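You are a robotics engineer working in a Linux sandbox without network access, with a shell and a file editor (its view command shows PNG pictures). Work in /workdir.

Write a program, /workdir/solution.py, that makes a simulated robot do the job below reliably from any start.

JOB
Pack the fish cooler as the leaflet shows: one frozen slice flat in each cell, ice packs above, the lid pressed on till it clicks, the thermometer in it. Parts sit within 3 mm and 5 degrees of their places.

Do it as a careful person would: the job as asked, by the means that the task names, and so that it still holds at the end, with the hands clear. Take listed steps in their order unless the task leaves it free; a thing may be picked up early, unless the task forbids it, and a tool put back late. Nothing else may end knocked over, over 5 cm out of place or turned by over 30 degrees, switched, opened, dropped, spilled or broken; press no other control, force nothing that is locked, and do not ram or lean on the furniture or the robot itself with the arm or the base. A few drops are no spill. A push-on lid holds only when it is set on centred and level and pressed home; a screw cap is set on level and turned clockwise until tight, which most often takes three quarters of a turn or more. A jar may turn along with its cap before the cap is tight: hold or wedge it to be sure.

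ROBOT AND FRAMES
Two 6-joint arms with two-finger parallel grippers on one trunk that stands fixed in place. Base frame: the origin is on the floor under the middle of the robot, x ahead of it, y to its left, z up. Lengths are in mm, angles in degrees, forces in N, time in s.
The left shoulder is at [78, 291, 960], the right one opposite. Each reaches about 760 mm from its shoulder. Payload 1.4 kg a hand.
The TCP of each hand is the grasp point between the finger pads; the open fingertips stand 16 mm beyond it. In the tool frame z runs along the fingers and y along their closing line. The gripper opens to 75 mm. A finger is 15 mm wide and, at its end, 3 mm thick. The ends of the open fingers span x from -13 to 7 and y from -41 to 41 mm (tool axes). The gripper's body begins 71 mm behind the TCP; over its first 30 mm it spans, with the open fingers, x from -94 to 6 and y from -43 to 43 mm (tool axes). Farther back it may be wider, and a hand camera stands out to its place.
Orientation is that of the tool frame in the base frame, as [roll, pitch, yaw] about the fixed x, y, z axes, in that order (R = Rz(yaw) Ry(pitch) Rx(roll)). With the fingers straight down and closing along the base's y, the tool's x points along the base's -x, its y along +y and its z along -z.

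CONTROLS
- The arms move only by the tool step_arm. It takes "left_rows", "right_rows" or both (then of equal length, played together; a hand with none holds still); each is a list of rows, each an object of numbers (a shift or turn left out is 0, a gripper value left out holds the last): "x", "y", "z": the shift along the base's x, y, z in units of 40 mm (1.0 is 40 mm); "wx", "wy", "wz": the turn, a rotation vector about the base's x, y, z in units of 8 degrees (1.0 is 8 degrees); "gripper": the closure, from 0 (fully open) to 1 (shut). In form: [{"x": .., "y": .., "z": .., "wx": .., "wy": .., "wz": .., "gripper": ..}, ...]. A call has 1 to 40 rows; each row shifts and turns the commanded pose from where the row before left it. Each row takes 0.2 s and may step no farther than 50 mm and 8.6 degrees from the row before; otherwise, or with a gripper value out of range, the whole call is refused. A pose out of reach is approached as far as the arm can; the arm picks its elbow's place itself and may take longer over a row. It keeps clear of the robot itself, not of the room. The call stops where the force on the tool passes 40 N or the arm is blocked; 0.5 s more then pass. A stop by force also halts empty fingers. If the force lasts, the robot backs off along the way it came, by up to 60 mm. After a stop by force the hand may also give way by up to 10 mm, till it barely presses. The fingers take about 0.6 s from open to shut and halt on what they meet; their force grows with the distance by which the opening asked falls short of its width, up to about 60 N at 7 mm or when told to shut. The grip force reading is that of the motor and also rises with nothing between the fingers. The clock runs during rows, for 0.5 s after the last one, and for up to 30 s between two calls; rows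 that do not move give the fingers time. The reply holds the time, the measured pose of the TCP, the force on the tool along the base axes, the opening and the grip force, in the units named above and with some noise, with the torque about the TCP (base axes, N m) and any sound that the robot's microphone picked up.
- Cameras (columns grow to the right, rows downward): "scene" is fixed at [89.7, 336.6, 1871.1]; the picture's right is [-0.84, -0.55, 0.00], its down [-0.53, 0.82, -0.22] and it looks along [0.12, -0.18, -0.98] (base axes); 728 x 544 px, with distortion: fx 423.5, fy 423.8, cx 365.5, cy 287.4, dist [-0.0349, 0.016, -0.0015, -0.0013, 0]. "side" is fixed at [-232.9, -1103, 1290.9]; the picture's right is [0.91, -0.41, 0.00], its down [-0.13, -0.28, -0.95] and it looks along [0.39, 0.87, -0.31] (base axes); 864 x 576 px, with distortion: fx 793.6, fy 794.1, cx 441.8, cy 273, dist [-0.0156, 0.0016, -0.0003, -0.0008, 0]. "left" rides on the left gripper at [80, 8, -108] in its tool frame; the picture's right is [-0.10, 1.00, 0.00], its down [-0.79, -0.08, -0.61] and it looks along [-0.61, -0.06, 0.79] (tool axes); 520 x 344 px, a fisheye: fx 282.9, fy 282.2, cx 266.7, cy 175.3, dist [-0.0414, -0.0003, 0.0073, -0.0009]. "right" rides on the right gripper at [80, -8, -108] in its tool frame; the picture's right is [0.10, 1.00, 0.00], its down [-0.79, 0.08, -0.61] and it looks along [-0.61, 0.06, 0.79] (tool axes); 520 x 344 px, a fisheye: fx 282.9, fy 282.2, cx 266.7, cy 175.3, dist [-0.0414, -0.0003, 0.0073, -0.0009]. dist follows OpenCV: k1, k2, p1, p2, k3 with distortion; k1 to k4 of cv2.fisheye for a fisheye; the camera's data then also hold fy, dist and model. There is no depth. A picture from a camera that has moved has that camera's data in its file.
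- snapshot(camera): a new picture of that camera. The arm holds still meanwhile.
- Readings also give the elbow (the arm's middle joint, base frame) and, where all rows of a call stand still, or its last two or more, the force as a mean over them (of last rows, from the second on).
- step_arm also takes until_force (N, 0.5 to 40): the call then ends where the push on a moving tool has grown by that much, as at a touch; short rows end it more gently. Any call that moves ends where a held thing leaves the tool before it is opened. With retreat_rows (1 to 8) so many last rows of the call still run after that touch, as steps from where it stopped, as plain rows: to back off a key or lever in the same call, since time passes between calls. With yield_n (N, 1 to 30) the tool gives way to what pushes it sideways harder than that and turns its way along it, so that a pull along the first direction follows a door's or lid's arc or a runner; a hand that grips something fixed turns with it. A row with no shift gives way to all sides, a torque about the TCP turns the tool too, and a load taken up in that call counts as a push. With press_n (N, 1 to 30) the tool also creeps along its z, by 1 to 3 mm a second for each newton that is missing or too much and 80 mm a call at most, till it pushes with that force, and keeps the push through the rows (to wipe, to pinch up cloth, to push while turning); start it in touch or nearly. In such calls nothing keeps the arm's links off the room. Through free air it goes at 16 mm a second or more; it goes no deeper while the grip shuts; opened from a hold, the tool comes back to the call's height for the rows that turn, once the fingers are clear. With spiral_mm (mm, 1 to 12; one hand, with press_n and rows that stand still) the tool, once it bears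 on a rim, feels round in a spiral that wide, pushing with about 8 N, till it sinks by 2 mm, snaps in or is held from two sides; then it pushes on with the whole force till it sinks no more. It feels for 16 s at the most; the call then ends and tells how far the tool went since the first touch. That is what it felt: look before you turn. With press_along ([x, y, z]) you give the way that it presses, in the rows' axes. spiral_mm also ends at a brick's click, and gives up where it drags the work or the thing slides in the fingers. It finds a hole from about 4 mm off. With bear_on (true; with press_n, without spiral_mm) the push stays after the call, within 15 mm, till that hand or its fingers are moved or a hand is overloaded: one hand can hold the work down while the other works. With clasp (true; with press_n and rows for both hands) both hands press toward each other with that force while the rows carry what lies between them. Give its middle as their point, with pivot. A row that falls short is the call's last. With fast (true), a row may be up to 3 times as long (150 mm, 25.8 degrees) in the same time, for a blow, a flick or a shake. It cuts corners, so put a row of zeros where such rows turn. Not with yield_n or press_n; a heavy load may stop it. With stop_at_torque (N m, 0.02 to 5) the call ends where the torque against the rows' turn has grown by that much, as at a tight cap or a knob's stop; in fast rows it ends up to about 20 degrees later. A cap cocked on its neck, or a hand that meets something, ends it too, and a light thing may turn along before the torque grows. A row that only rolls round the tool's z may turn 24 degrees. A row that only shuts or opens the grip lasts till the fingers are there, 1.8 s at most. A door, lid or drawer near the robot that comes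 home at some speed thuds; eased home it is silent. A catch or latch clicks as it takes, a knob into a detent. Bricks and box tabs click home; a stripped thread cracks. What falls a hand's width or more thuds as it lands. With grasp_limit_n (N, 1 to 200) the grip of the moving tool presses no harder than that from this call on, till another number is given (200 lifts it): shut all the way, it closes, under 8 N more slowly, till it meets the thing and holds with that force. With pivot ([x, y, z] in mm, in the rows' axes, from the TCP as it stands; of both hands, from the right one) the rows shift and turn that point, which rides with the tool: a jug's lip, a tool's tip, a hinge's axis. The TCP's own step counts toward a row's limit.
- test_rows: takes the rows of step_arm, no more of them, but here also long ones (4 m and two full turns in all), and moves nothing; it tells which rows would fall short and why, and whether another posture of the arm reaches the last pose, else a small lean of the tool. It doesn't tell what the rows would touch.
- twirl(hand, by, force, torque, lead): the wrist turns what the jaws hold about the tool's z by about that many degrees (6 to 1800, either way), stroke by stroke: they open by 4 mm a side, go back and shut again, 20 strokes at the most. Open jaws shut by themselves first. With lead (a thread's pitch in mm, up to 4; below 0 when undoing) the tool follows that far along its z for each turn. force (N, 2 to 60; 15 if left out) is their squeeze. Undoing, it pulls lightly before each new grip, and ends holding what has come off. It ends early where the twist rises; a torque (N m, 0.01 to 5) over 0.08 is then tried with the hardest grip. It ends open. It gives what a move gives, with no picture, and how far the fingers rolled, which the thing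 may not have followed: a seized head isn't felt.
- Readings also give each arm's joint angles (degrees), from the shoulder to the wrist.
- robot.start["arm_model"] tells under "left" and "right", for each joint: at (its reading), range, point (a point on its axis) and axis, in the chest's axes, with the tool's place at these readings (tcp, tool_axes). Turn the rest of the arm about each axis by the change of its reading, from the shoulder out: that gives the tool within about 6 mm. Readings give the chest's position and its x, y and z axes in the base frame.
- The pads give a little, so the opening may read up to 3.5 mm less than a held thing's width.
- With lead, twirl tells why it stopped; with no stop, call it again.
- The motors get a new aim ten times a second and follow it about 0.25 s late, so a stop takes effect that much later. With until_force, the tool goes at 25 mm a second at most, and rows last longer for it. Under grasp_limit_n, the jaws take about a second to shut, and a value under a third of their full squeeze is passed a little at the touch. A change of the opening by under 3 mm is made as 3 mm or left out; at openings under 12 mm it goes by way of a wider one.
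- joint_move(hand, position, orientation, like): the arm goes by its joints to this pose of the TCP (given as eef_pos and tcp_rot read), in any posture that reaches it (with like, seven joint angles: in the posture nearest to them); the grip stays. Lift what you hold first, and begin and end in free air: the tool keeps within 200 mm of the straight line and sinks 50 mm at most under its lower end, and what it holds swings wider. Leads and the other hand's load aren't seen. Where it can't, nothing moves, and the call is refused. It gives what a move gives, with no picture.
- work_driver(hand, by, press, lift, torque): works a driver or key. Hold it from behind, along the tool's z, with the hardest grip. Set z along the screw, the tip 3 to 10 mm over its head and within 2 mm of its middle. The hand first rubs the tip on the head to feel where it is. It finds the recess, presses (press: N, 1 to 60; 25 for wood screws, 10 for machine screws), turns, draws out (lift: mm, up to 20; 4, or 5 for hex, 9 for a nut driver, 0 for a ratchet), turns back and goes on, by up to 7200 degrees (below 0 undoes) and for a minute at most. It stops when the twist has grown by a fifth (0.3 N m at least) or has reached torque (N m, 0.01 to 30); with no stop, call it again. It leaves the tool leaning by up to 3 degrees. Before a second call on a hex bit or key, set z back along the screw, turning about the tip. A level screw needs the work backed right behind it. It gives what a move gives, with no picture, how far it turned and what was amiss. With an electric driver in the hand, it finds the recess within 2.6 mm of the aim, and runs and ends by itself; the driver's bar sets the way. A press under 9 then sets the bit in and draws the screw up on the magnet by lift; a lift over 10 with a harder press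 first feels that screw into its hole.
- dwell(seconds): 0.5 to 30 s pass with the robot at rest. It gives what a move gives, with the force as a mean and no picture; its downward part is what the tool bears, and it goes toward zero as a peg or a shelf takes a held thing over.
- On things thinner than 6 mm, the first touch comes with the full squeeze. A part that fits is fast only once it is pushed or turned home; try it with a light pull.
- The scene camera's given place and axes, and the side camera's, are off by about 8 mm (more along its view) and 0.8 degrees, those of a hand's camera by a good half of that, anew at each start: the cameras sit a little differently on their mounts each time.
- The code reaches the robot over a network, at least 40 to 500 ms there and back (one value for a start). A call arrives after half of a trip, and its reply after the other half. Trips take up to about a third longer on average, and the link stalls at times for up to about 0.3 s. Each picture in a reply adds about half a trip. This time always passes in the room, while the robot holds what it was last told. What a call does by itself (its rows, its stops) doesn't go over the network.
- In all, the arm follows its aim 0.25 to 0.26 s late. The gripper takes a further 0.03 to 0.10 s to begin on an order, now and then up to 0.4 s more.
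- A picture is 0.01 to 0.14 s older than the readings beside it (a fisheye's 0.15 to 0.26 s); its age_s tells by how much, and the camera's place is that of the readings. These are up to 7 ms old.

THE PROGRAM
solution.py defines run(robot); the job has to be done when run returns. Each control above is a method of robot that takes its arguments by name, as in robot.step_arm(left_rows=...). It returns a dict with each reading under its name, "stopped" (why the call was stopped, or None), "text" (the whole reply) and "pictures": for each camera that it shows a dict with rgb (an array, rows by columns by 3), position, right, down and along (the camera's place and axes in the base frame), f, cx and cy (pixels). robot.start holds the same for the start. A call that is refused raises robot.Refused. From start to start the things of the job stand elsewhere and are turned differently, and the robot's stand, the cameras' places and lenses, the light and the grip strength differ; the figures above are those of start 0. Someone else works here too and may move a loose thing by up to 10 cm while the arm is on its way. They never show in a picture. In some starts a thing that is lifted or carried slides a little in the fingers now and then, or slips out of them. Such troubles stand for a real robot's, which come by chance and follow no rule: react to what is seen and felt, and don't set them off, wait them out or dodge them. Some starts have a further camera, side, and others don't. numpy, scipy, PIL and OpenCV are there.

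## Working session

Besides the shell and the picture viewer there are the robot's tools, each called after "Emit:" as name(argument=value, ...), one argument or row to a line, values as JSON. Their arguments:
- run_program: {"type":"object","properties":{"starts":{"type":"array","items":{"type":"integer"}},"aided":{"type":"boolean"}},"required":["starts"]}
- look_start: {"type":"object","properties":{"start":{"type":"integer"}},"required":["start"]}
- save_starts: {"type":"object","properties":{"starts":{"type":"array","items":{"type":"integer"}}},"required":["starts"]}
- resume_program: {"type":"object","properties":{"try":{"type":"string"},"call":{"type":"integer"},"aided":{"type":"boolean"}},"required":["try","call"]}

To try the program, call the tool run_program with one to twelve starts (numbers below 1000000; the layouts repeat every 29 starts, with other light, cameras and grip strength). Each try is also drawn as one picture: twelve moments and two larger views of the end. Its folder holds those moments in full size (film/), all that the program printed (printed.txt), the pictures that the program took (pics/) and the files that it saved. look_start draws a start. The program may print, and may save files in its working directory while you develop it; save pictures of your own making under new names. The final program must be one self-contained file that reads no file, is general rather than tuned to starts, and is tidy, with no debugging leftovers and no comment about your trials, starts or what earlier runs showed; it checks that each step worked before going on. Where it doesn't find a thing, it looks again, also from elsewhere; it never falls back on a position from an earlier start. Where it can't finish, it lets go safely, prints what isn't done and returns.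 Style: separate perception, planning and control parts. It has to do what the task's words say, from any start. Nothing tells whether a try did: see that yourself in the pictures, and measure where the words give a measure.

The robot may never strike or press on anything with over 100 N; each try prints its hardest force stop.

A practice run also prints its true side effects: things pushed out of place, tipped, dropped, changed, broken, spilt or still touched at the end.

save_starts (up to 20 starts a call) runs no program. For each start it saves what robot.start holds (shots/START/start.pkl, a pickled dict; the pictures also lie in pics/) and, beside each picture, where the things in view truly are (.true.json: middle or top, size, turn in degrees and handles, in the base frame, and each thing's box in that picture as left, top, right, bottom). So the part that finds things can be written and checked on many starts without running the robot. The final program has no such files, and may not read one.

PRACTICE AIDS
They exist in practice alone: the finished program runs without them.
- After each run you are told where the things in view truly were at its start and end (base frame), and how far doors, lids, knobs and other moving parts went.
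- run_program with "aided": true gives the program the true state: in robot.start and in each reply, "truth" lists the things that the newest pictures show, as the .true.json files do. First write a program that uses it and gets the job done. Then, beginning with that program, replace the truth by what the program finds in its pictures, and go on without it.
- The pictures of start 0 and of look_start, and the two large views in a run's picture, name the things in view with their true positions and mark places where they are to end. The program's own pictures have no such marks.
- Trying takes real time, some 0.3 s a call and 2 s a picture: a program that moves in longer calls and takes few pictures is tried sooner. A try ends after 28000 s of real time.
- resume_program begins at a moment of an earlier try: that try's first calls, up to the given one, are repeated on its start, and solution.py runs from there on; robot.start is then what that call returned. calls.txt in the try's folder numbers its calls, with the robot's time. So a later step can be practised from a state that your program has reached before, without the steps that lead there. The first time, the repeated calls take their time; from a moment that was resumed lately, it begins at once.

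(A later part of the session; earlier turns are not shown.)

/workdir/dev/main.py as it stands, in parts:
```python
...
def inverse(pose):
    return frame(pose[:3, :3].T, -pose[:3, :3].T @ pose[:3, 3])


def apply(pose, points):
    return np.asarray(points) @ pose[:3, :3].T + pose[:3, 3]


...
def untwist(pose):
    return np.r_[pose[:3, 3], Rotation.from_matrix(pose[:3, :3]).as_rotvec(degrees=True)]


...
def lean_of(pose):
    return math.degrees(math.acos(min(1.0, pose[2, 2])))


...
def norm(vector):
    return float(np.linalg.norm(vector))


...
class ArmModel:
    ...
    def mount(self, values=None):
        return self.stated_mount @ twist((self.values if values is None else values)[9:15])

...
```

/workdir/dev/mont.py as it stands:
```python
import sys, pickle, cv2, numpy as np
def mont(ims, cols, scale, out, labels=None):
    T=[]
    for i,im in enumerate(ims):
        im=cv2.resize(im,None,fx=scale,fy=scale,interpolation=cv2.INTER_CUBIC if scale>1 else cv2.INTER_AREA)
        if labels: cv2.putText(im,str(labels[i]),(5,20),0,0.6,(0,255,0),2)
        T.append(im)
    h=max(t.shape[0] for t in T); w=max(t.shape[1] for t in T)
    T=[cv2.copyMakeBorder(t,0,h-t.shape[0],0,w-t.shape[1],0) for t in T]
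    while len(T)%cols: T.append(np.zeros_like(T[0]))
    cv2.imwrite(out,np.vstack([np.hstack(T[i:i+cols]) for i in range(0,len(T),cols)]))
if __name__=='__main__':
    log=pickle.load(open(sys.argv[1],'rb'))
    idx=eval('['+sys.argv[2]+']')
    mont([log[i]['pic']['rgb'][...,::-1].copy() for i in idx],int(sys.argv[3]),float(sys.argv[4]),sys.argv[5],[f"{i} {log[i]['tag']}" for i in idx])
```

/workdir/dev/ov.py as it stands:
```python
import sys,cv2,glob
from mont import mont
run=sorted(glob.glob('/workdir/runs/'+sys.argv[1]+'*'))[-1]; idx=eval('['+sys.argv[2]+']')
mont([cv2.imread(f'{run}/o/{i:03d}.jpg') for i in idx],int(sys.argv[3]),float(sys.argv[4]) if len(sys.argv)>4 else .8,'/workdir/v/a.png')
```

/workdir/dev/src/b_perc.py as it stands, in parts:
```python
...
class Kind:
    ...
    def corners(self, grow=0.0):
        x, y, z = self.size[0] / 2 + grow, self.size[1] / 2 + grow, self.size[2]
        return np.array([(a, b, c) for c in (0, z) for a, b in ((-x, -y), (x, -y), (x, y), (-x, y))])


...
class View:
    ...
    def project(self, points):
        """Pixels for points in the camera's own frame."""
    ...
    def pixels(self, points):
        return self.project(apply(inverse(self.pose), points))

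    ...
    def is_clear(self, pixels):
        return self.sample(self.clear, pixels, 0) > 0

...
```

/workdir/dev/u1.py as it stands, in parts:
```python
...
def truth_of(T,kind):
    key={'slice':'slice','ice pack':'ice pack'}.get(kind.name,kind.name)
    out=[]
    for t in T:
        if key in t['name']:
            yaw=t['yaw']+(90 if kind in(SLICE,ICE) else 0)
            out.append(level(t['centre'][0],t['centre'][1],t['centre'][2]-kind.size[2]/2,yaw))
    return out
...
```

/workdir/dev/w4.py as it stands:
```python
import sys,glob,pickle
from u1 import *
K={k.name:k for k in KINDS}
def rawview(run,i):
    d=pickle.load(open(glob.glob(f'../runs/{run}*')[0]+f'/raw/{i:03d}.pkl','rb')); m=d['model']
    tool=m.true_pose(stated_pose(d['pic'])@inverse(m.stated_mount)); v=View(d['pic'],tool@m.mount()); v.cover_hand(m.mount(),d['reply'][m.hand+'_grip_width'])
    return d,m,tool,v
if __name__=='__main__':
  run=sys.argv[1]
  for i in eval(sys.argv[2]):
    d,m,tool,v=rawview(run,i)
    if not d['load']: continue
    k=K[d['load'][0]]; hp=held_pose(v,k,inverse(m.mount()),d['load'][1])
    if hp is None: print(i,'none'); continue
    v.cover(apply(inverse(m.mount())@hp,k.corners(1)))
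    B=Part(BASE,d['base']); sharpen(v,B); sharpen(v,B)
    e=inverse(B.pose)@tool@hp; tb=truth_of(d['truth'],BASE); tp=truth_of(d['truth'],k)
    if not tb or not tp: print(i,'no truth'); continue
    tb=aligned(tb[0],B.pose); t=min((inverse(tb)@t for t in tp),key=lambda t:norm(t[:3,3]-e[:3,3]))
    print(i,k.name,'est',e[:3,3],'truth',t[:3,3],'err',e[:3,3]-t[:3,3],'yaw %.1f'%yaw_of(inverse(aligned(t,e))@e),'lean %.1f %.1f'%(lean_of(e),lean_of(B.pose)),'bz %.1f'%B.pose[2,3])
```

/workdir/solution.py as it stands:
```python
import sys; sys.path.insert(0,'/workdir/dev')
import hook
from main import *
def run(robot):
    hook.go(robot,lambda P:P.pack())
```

View /workdir/v/a.png

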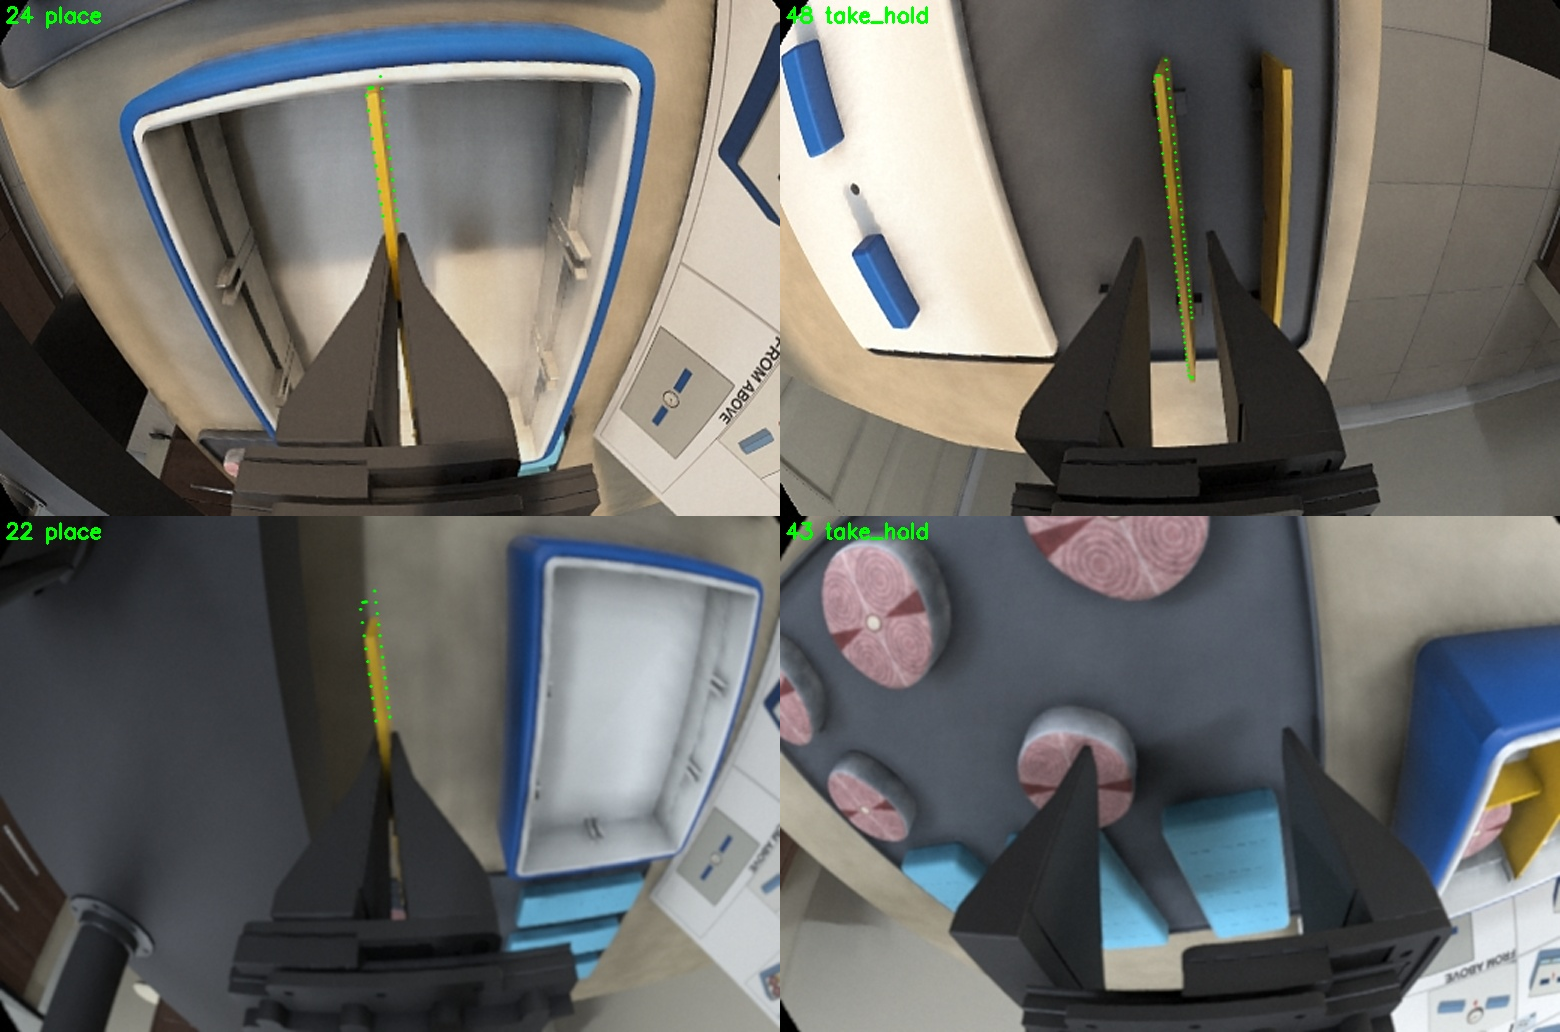

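```bash
cd /workdir/dev; cat u1.py | head -30; cat > x1.py <<'E'
from w4 import *
from mont import mont
ims=[]
for run,i in (('010_start28',22),('010_start28',29),('010_start28',58),('010_start0',24),('010_start0',22),('010_start19',22)):
    d,m,tool,v=rawview(run,i)
    k=K[d['load'][0]] if d['load'] else None
    im=cv2.resize(d['pic']['rgb'][...,::-1].copy(),None,fx=5,fy=5,interpolation=cv2.INTER_CUBIC)
    if k:
        T=inverse(m.mount())@d['load'][1]
        for z,c in ((24,(0,255,0)),(0,(0,0,255))):
            P=np.array([(x,y,z) for x in np.linspace(-112.7,112.7,60) for y in(-1.45,1.45)])
            for u in v.project(apply(T,P)): cv2.circle(im,tuple(np.round((u+.5)*5-.5).astype(int)),2,c,-1)
        tp=truth_of(d['truth'],k)
        print(run,i,(tool@d['load'][1])[:3,3],lean_of(tool@d['load'][1]),[t[:3,3] for t in tp],untwist(d['load'][1]))
    ims.append(im[150:900,1100:1450])
mont(ims,6,.8,'/workdir/v/a.png')
E
python3 x1.py
```

```text
import pickle,json,time,sys
from main import *
np.set_printoptions(precision=1,suppress=True,linewidth=200)
def truth_of(T,kind):
    key={'slice':'slice','ice pack':'ice pack'}.get(kind.name,kind.name)
    out=[]
    for t in T:
        if key in t['name']:
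            yaw=t['yaw']+(90 if kind in(SLICE,ICE) else 0)
            out.append(level(t['centre'][0],t['centre'][1],t['centre'][2]-kind.size[2]/2,yaw))
    return out
if __name__=='__main__':
  for s in range(int(sys.argv[1]),int(sys.argv[2])):
    st=pickle.load(open(f'../shots/{s}/start.pkl','rb')); T=json.load(open(f'../shots/{s}/pics/000_scene.true.json'))['things']
    v=View(st['pictures']['scene']); t0=time.time(); o=''
    for kind in KINDS:
        tr=truth_of(T,kind)
        c=detect(v,kind,(150,720,-450,750),3,kind.rests_on,kind.count+2)
        o+=f' |{kind.name[:3]}{len(tr)} '
        for sc,p in c:
            q,f=fit_part(v,kind,p,(4,4,3,.5,.5,30 if kind is SLICE else 3),3)
            d=min([apart(q,t) for t in tr]+[999])
            o+=f'{"" if d<32 else "X"}{int(sc*100)}/{int(100*f.matched[0]/max(1,f.in_view[0]))} '
    print(s,f'{time.time()-t0:.0f}s',o)
010_start28 22 [213.9 138.2 870.1] 0.10016416684922835 [array([211., 120., 869.])] [ -55.2    0.    23.7    0.  -180.     0. ]
010_start28 29 [372.4 144.7 810.3] 0.2855008565968069 [array([369., 130., 811.])] [ -58.1   -0.2   24.4    0.4 -179.3    0.1]
010_start28 58 [372.9 145.1 785.5] 0.5676568076441925 [array([369., 135., 785.])] [-54.3   0.2  23.4  -0.1 180.   -0.5]
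010_start0 24 [417.1 169.1 785.1] 0.5033993022588265 [array([415., 181., 786.])] [ -54.9    0.1   23.7    0.  -180.     0.4]
010_start0 22 [256.2 173.7 868.1] 0.2669189013881669 [array([255., 187., 867.])] [ -55.6   -0.    23.8    0.  -180.    -0. ]
010_start19 22 [282.1 288.5 868.8] 0.3752019709522915 [array([260., 290., 868.])] [ -54.1    0.    24.6   -0.  -180.    -0. ]
```

View /workdir/v/a.png

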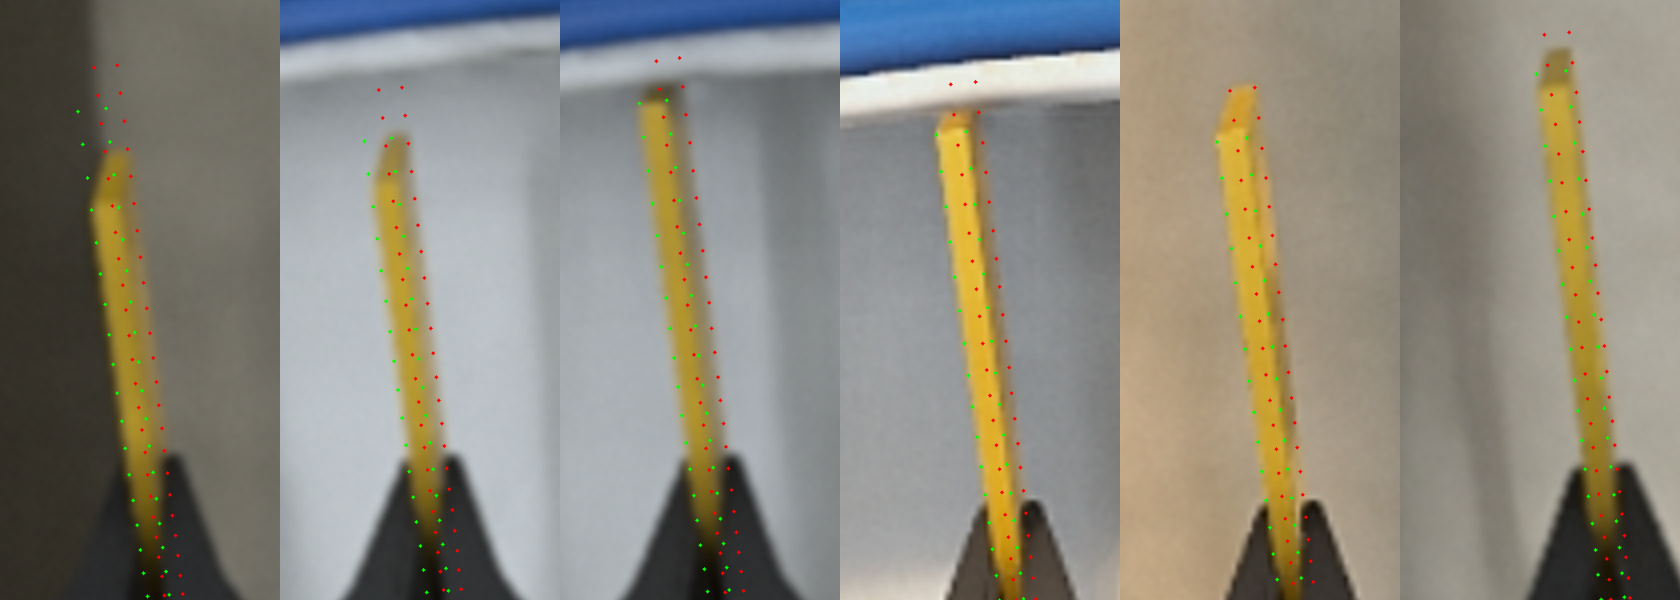

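```bash
cd /workdir/dev; cat > x1.py <<'E'
from w4 import *
from mont import mont
import glob
ims=[]
for run in ('010_start0','010_start19','010_start28','010_start5'):
  n=0
  for i in range(8,60):
    try: d,m,tool,v=rawview(run,i)
    except Exception as e: continue
    for k in (LONG,CROSS):
      for t in truth_of(d['truth'] or [],k):
        c=inverse(t)@v.pose
        if abs(c[1,3])>70 and t[2,3]<750 and norm(c[:3,3])<330:
            u=v.pixels(apply(t,k.corners()))
            if v.is_clear(u).sum()>=7 and n<3:
                a=np.maximum(u.min(0)-15,0).astype(int); b=(u.max(0)+15).astype(int)
                im=d['pic']['rgb'][a[1]:b[1],a[0]:b[0],::-1].copy(); s=480/max(im.shape[:2])
                ims.append(cv2.resize(im,None,fx=s,fy=s,interpolation=cv2.INTER_CUBIC)); n+=1; print(run,i,k.name)
mont(ims[:8],4,1,'/workdir/v/a.png')
E
python3 x1.py
```

```text
Traceback (most recent call last):
  File "/workdir/dev/x1.py", line 19, in <module>
    mont(ims[:8],4,1,'/workdir/v/a.png')
    ~~~~^^^^^^^^^^^^^^^^^^^^^^^^^^^^^^^^
  File "/workdir/dev/mont.py", line 8, in mont
    h=max(t.shape[0] for t in T); w=max(t.shape[1] for t in T)
ValueError: max() iterable argument is empty
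```

View /workdir/v/a.png

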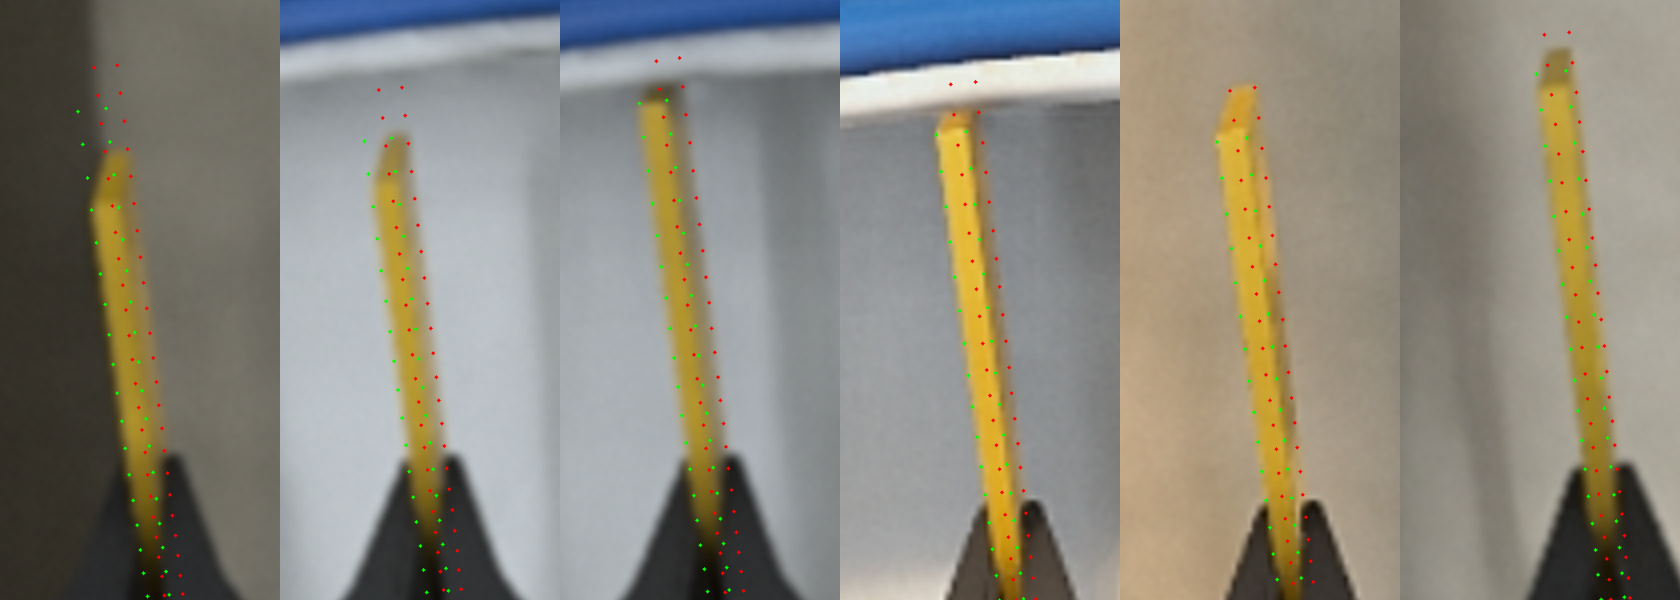

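```bash
cd /workdir/dev; cat > x1.py <<'E'
from w4 import *
from mont import mont
import glob
ims=[]
for run in ('010_start0','010_start19','010_start28','010_start5'):
  n=0; C=[]
  for i in range(8,40):
    try: d,m,tool,v=rawview(run,i)
    except Exception as e: continue
    for k in (LONG,CROSS):
      for t in truth_of(d['truth'] or [],k):
        c=inverse(t)@v.pose
        if t[2,3]<750:
            u=v.pixels(apply(t,k.corners()))
            if v.is_clear(u).sum()>=4:
                C.append((cv2.contourArea(cv2.convexHull(u[v.is_clear(u)].astype(np.float32))),i,k.name,u,d))
  for A,i,kn,u,d in sorted(C,key=lambda c:-c[0])[:2]:
    a=np.maximum(u.min(0)-25,0).astype(int); b=(u.max(0)+25).astype(int)
    im=d['pic']['rgb'][a[1]:b[1],a[0]:b[0],::-1].copy(); s=480/max(im.shape[:2])
    ims.append(cv2.resize(im,None,fx=s,fy=s,interpolation=cv2.INTER_CUBIC)); print(run,i,kn,A)
mont(ims[:8],4,1,'/workdir/v/a.png')
E
python3 x1.py
```

```text
010_start0 17 cross divider 2905.1285320972092
010_start0 17 cross divider 1739.7532670738874
010_start19 20 cross divider 1728.4734996547922
010_start19 26 cross divider 862.3430744421494
010_start28 17 cross divider 2940.0317862336524
010_start28 17 cross divider 1741.9082598659443
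010_start5 13 long divider 1341.8036070546368
010_start5 13 cross divider 702.1111682275077
```

View /workdir/v/a.png

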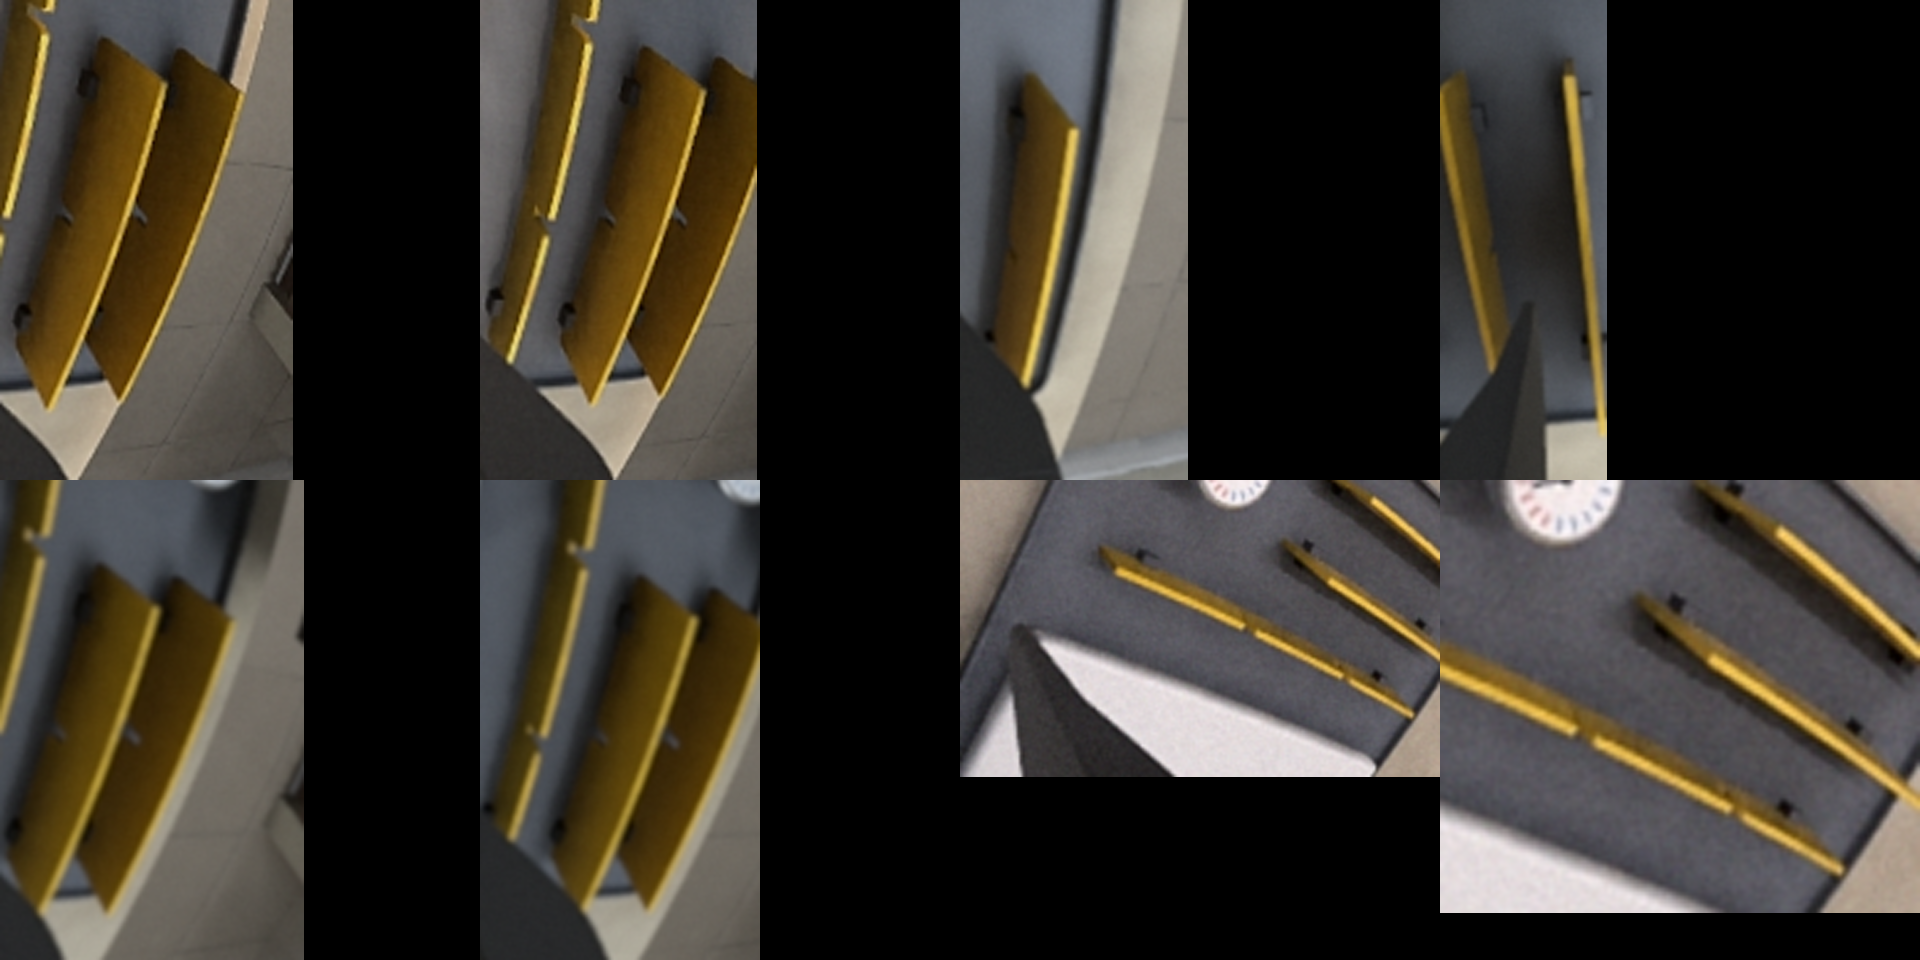

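```bash
cd /workdir/runs; grep -l test_rows */solution.py */main_copy.py 2>/dev/null; for d in 007_start4 008_start0 007_start0; do echo == $d; grep -h -i -m6 "test_rows" $d/calls.txt | cut -c1-600; done; grep -h -i "out of reach" 010_start*/calls.txt | cut -c1-500 | head -8; cat 008_start0/solution.py | head -60
```

```text
004_start0/solution.py
008_start0/solution.py
== 007_start4
== 008_start0
1 0.3 s test_rows
2 0.9 s test_rows
3 1.4 s test_rows
4 1.9 s test_rows
5 2.4 s test_rows
6 2.9 s test_rows
== 007_start0
import sys; sys.path.insert(0,'/workdir/dev')
from lib0 import *
def run(robot):
    d=Dev(robot); h='left'
    p0,R0=d.pose(h); f=open('probe.txt','w')
    for y in (100,390,480):
      for z in (765,830,900):
        for yaw,tilt in ((0,-20),(0,-10),(0,0),(0,10),(0,20),(0,35),(45,0),(-45,0),(-80,0),(80,0)):
            R=tool(yaw,tilt); w=Rot.from_matrix(R@R0.T).as_rotvec(degrees=True)/8
            a=(np.array([380,y,1000])-p0)/40
            rows=[dict(x=a[0],y=a[1],z=a[2],wx=w[0],wy=w[1],wz=w[2]),dict(z=(z-1000)/40)]+[dict(x=-8/40)]*30
            rows=[{k:float(v) for k,v in r.items()} for r in rows]
            try: t=robot.test_rows(left_rows=rows)['text']
            except robot.Refused as e: t='REF '+str(e)
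            print(y,z,yaw,tilt,'|',t.replace('\n',' / '),file=f)
    f.close()
```

```bash
cd /workdir/runs; sed -n 880,935p 010_start19/log.txt | cut -c1-170
```

```text
[1094/1393s]   SEAT ice pack [76.7  0. ] [-2.8  1.  -3.2 -0.2  0.8  0.3] truth [ 0.3  0.6  0.  -0. ]
[1094/1393s] SLIDE ice pack 1
[1095/1396s]    grip 26 -> 25.8 0.2
[1097/1398s] PIC 181 left slide
[1097/1398s]    refit ice pack m42/57/86 s1.7 (437.9 279.7 779.3 y-177.8 l1.2) d[ 0.2  2.4 -0.3 -0.  -0.   0.1]
[1099/1400s]    settle 2 [-0.6 -0.4 -0.7 -0.1  0.1 -0.3] lag 4.9 
[1110/1411s]    lower 11 [-2.  -0.1 -2.2  0.   0.6 -0. ] lag 13.8 [1.6, 0.1, 7.1]
[1120/1422s]    drag 10 [ 0.9  0.1 -1.  -0.1 -2.8  0.1] lag 14.8 [-1.4, 1.0, 5.2]
[1122/1425s] STATE 1122 ice pack
[1123/1426s]    grip 75 -> 75.1 0.1
[1125/1428s] PIC 182 left examine
[1125/1428s]    refit base m156/156/182 s0.5 (439.6 279.9 740.8 y92.5 l0.1) d[1.1 0.8 0.6 0.  0.  0.2]
[1125/1428s]    refit ice pack m34/64/86 s0.4 NONE
[1125/1428s]    refit ice pack m34/64/86 s0.7 NONE
[1125/1428s]   SEAT ice pack [-76.7   0. ] None truth [ 1.7 -0.7  0.  -0. ]
[1127/1429s] PIC 183 left examine
[1127/1429s]    refit base m121/121/182 s1.5 (440.5 278.7 740.3 y92.2 l0.0) d[-1.3 -0.8 -0.4 -0.1  0.1 -0.3]
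[1127/1429s]    refit ice pack m73/73/86 s1.3 (444.7 201.8 774.2 y-178.1 l0.1) d[-1.7  0.4 -1.9 -0.   0.1  0.3]
[1127/1429s]    refit ice pack m73/73/86 s1.6 (443.0 202.2 776.1 y-178.2 l0.1) d[ 1.7 -0.5 -0.3  0.  -0.  -0.1]
[1127/1429s]   SEAT ice pack [-76.7   0. ] [ 0.4 -0.1 -0.3  0.  -0.  -0.4] truth [ 1.7 -0.7  0.  -0. ]
[1127/1429s]    refit ice pack m72/72/86 s1.8 (439.1 279.9 777.3 y-177.4 l0.9) d[-0.9  2.1 -2.5 -0.4  0.2  0.6]
[1127/1429s]    refit ice pack m73/73/86 s0.5 (439.5 280.1 776.4 y-177.4 l0.0) d[-0.5 -0.2  0.1 -0.   0.   0. ]
[1127/1429s]   SEAT ice pack [0. 0.] [ 0.9 -1.4  0.1 -0.   0.   0.4] truth [ 0.  0.  0. -0.]
[1127/1429s]    refit ice pack m62/64/86 s3.2 (439.8 359.8 770.0 y-177.9 l0.9) d[ 0.4 -5.4 -3.1  0.5  0.1 -0.4]
[1127/1429s]   SEAT ice pack [76.7  0. ] [-2.4 -4.4 -6.3  0.3  0.9 -0.1] truth [ 0.3  0.6  0.  -0. ]
[1127/1429s] MOVE ice pack left tilt 15 cost 0.1 (439.8 359.8 770.0 y-177.9 l0.9) -> (76.7 0.0 36.0 y90.0 l0.0) seat 2
[1128/1431s]    grip 72 -> 71.9 0.2
[1130/1433s] PIC 184 left take_hold
[1130/1433s]    refit ice pack m59/78/86 s2.5 (440.4 356.2 773.4 y-178.0 l1.0) d[-0.5  3.7  3.4  0.   0.1 -0. ]
[1132/1436s]    settle 1 [-0.7  0.7 -1.8 -0.1  0.5  0.1] lag 4.5 
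[1133/1436s] PIC 185 left take_hold
[1133/1436s]    refit ice pack m58/77/86 s1.2 (440.4 355.2 774.0 y-178.1 l1.1) d[ 0.   1.   0.6 -0.   0.  -0.1]
[1140/1443s]    settle 7 [-0.4 -1.2 -2.9 -0.5  0.1 -0.3] lag 24.4 
[1143/1446s]    lower 3 [ -0.6  -1.4 -20.6  -0.7   0.4  -0.1] lag 42.0 [-6.1, -2.1, 24.8]
[1143/1446s] SETBACK the fingers do not come down beside the ice pack
[1143/1446s] STATE 1143 ice pack
[1143/1446s] MOVE ice pack left tilt 15 cost 0.1 (440.4 355.2 774.0 y-178.1 l1.1) -> (76.7 0.0 36.0 y90.0 l0.0) seat 2
[1143/1446s]    grip 72 -> 71.9 0.1
[1145/1448s] PIC 186 left take_hold
[1145/1448s]    refit ice pack m76/76/86 s1.7 (437.7 356.6 775.9 y-177.6 l0.8) d[ 2.6 -1.5  1.9 -0.  -0.3  0.5]
[1147/1451s]    settle 1 [-0.7  0.3  0.2  0.1  0.3  0. ] lag 2.2 
[1148/1451s] PIC 187 left take_hold
[1148/1451s]    refit ice pack m76/78/86 s1.3 (437.7 356.6 776.6 y-177.6 l0.7) d[-0.   0.   0.7 -0.  -0.1  0. ]
[1149/1452s]    settle 1 [ 0.1 -0.2 -1.2  0.1  0.2  0. ] lag 3.0 
[1152/1455s]    lower 3 [ -0.5  -0.4 -18.9  -0.3   0.2  -0.4] lag 20.6 [-3.1, -1.3, 11.8]
[1152/1455s] SETBACK the fingers do not come down beside the ice pack
[1152/1455s] STATE 1152 ice pack
[1152/1455s] MOVE ice pack left tilt 15 cost 0.1 (437.7 356.6 776.6 y-177.6 l0.7) -> (76.7 0.0 36.0 y90.0 l0.0) seat 2
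[1152/1455s]    grip 72 -> 71.9 0.0
[1154/1457s] PIC 188 left take_hold
[1154/1457s]    refit ice pack m76/78/86 s0.6 (437.8 356.6 776.0 y-177.6 l0.5) d[-0.1  0.1 -0.5 -0.  -0.2 -0. ]
[1156/1460s]    settle 1 [-1.  -0.3  0.3  0.1  0.1 -0.1] lag 2.6 
[1157/1460s] PIC 189 left take_hold
[1157/1460s]    refit ice pack m76/79/86 s1.4 (438.3 355.1 776.5 y-177.8 l0.4) d[-0.4  1.5  0.5 -0.  -0.1 -0.2]
[1160/1463s]    settle 3 [ 0.5 -0.2 -1.1 -0.5 -0.1  0.1] lag 6.3 
[1163/1466s]    lower 3 [  0.3  -1.4 -18.6  -0.5   0.   -0.1] lag 23.7 [-2.8, -1.7, 13.9]
```

```bash
cd /workdir/dev; head -c 1500 ../runs/008_start0/probe.txt; python3 ov.py 010_start19 179,180,182,183 2 1.0
```

```text
100 765 0 -20 | left hand would fall short: row 1, 2, 30, 31, 32 (row 1: joint 4 at its end (1 is at the shoulder); short by 86.0 mm and 16.0 degrees; no clear posture reaches the last pose from here; it does with the tool turned by [0.0, 30.0, 0.0] degrees about the base axes)
100 765 0 -10 | left hand would fall short: row 1, 2, 30, 31, 32 (row 1: joint 4 at its end (1 is at the shoulder); short by 67.0 mm and 6.0 degrees; no clear posture reaches the last pose from here)
100 765 0 0 | left hand would fall short: row 1, 29, 30, 31, 32 (row 1: joint 4 at its end (1 is at the shoulder); short by 17.0 mm and 0.0 degrees; no clear posture reaches the last pose from here)
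100 765 0 10 | left hand would fall short: row 16, 17, 18, 19, 20, 21, 22, 23, 24, 25, 26, 27, 28, 29, 30, 31, 32 (row 16: the arm would meet the robot's body; short by 6.0 mm and 0.0 degrees; no clear posture reaches the last pose from here)
100 765 0 20 | left hand would fall short: row 13, 14, 15, 16, 17, 18, 19, 20, 21, 22, 23, 24, 25, 26, 27, 28, 29, 30, 31, 32 (row 13: the arm would meet the robot's body; short by 11.0 mm and 0.0 degrees; no clear posture reaches the last pose from here)
100 765 0 35 | left hand would fall short: row 11, 12, 13, 14, 15, 16, 17, 18, 19, 20, 21, 22, 23, 24, 25, 26, 27, 28, 29, 30, 31, 32 (row 11: the arm would meet the robot's body; short by 11.0 mm and 0.0 degrees; no clear posture reaches the last pose from here)
100 765 45 0 | left hand would fall short: row 24, 25, 26, 
```

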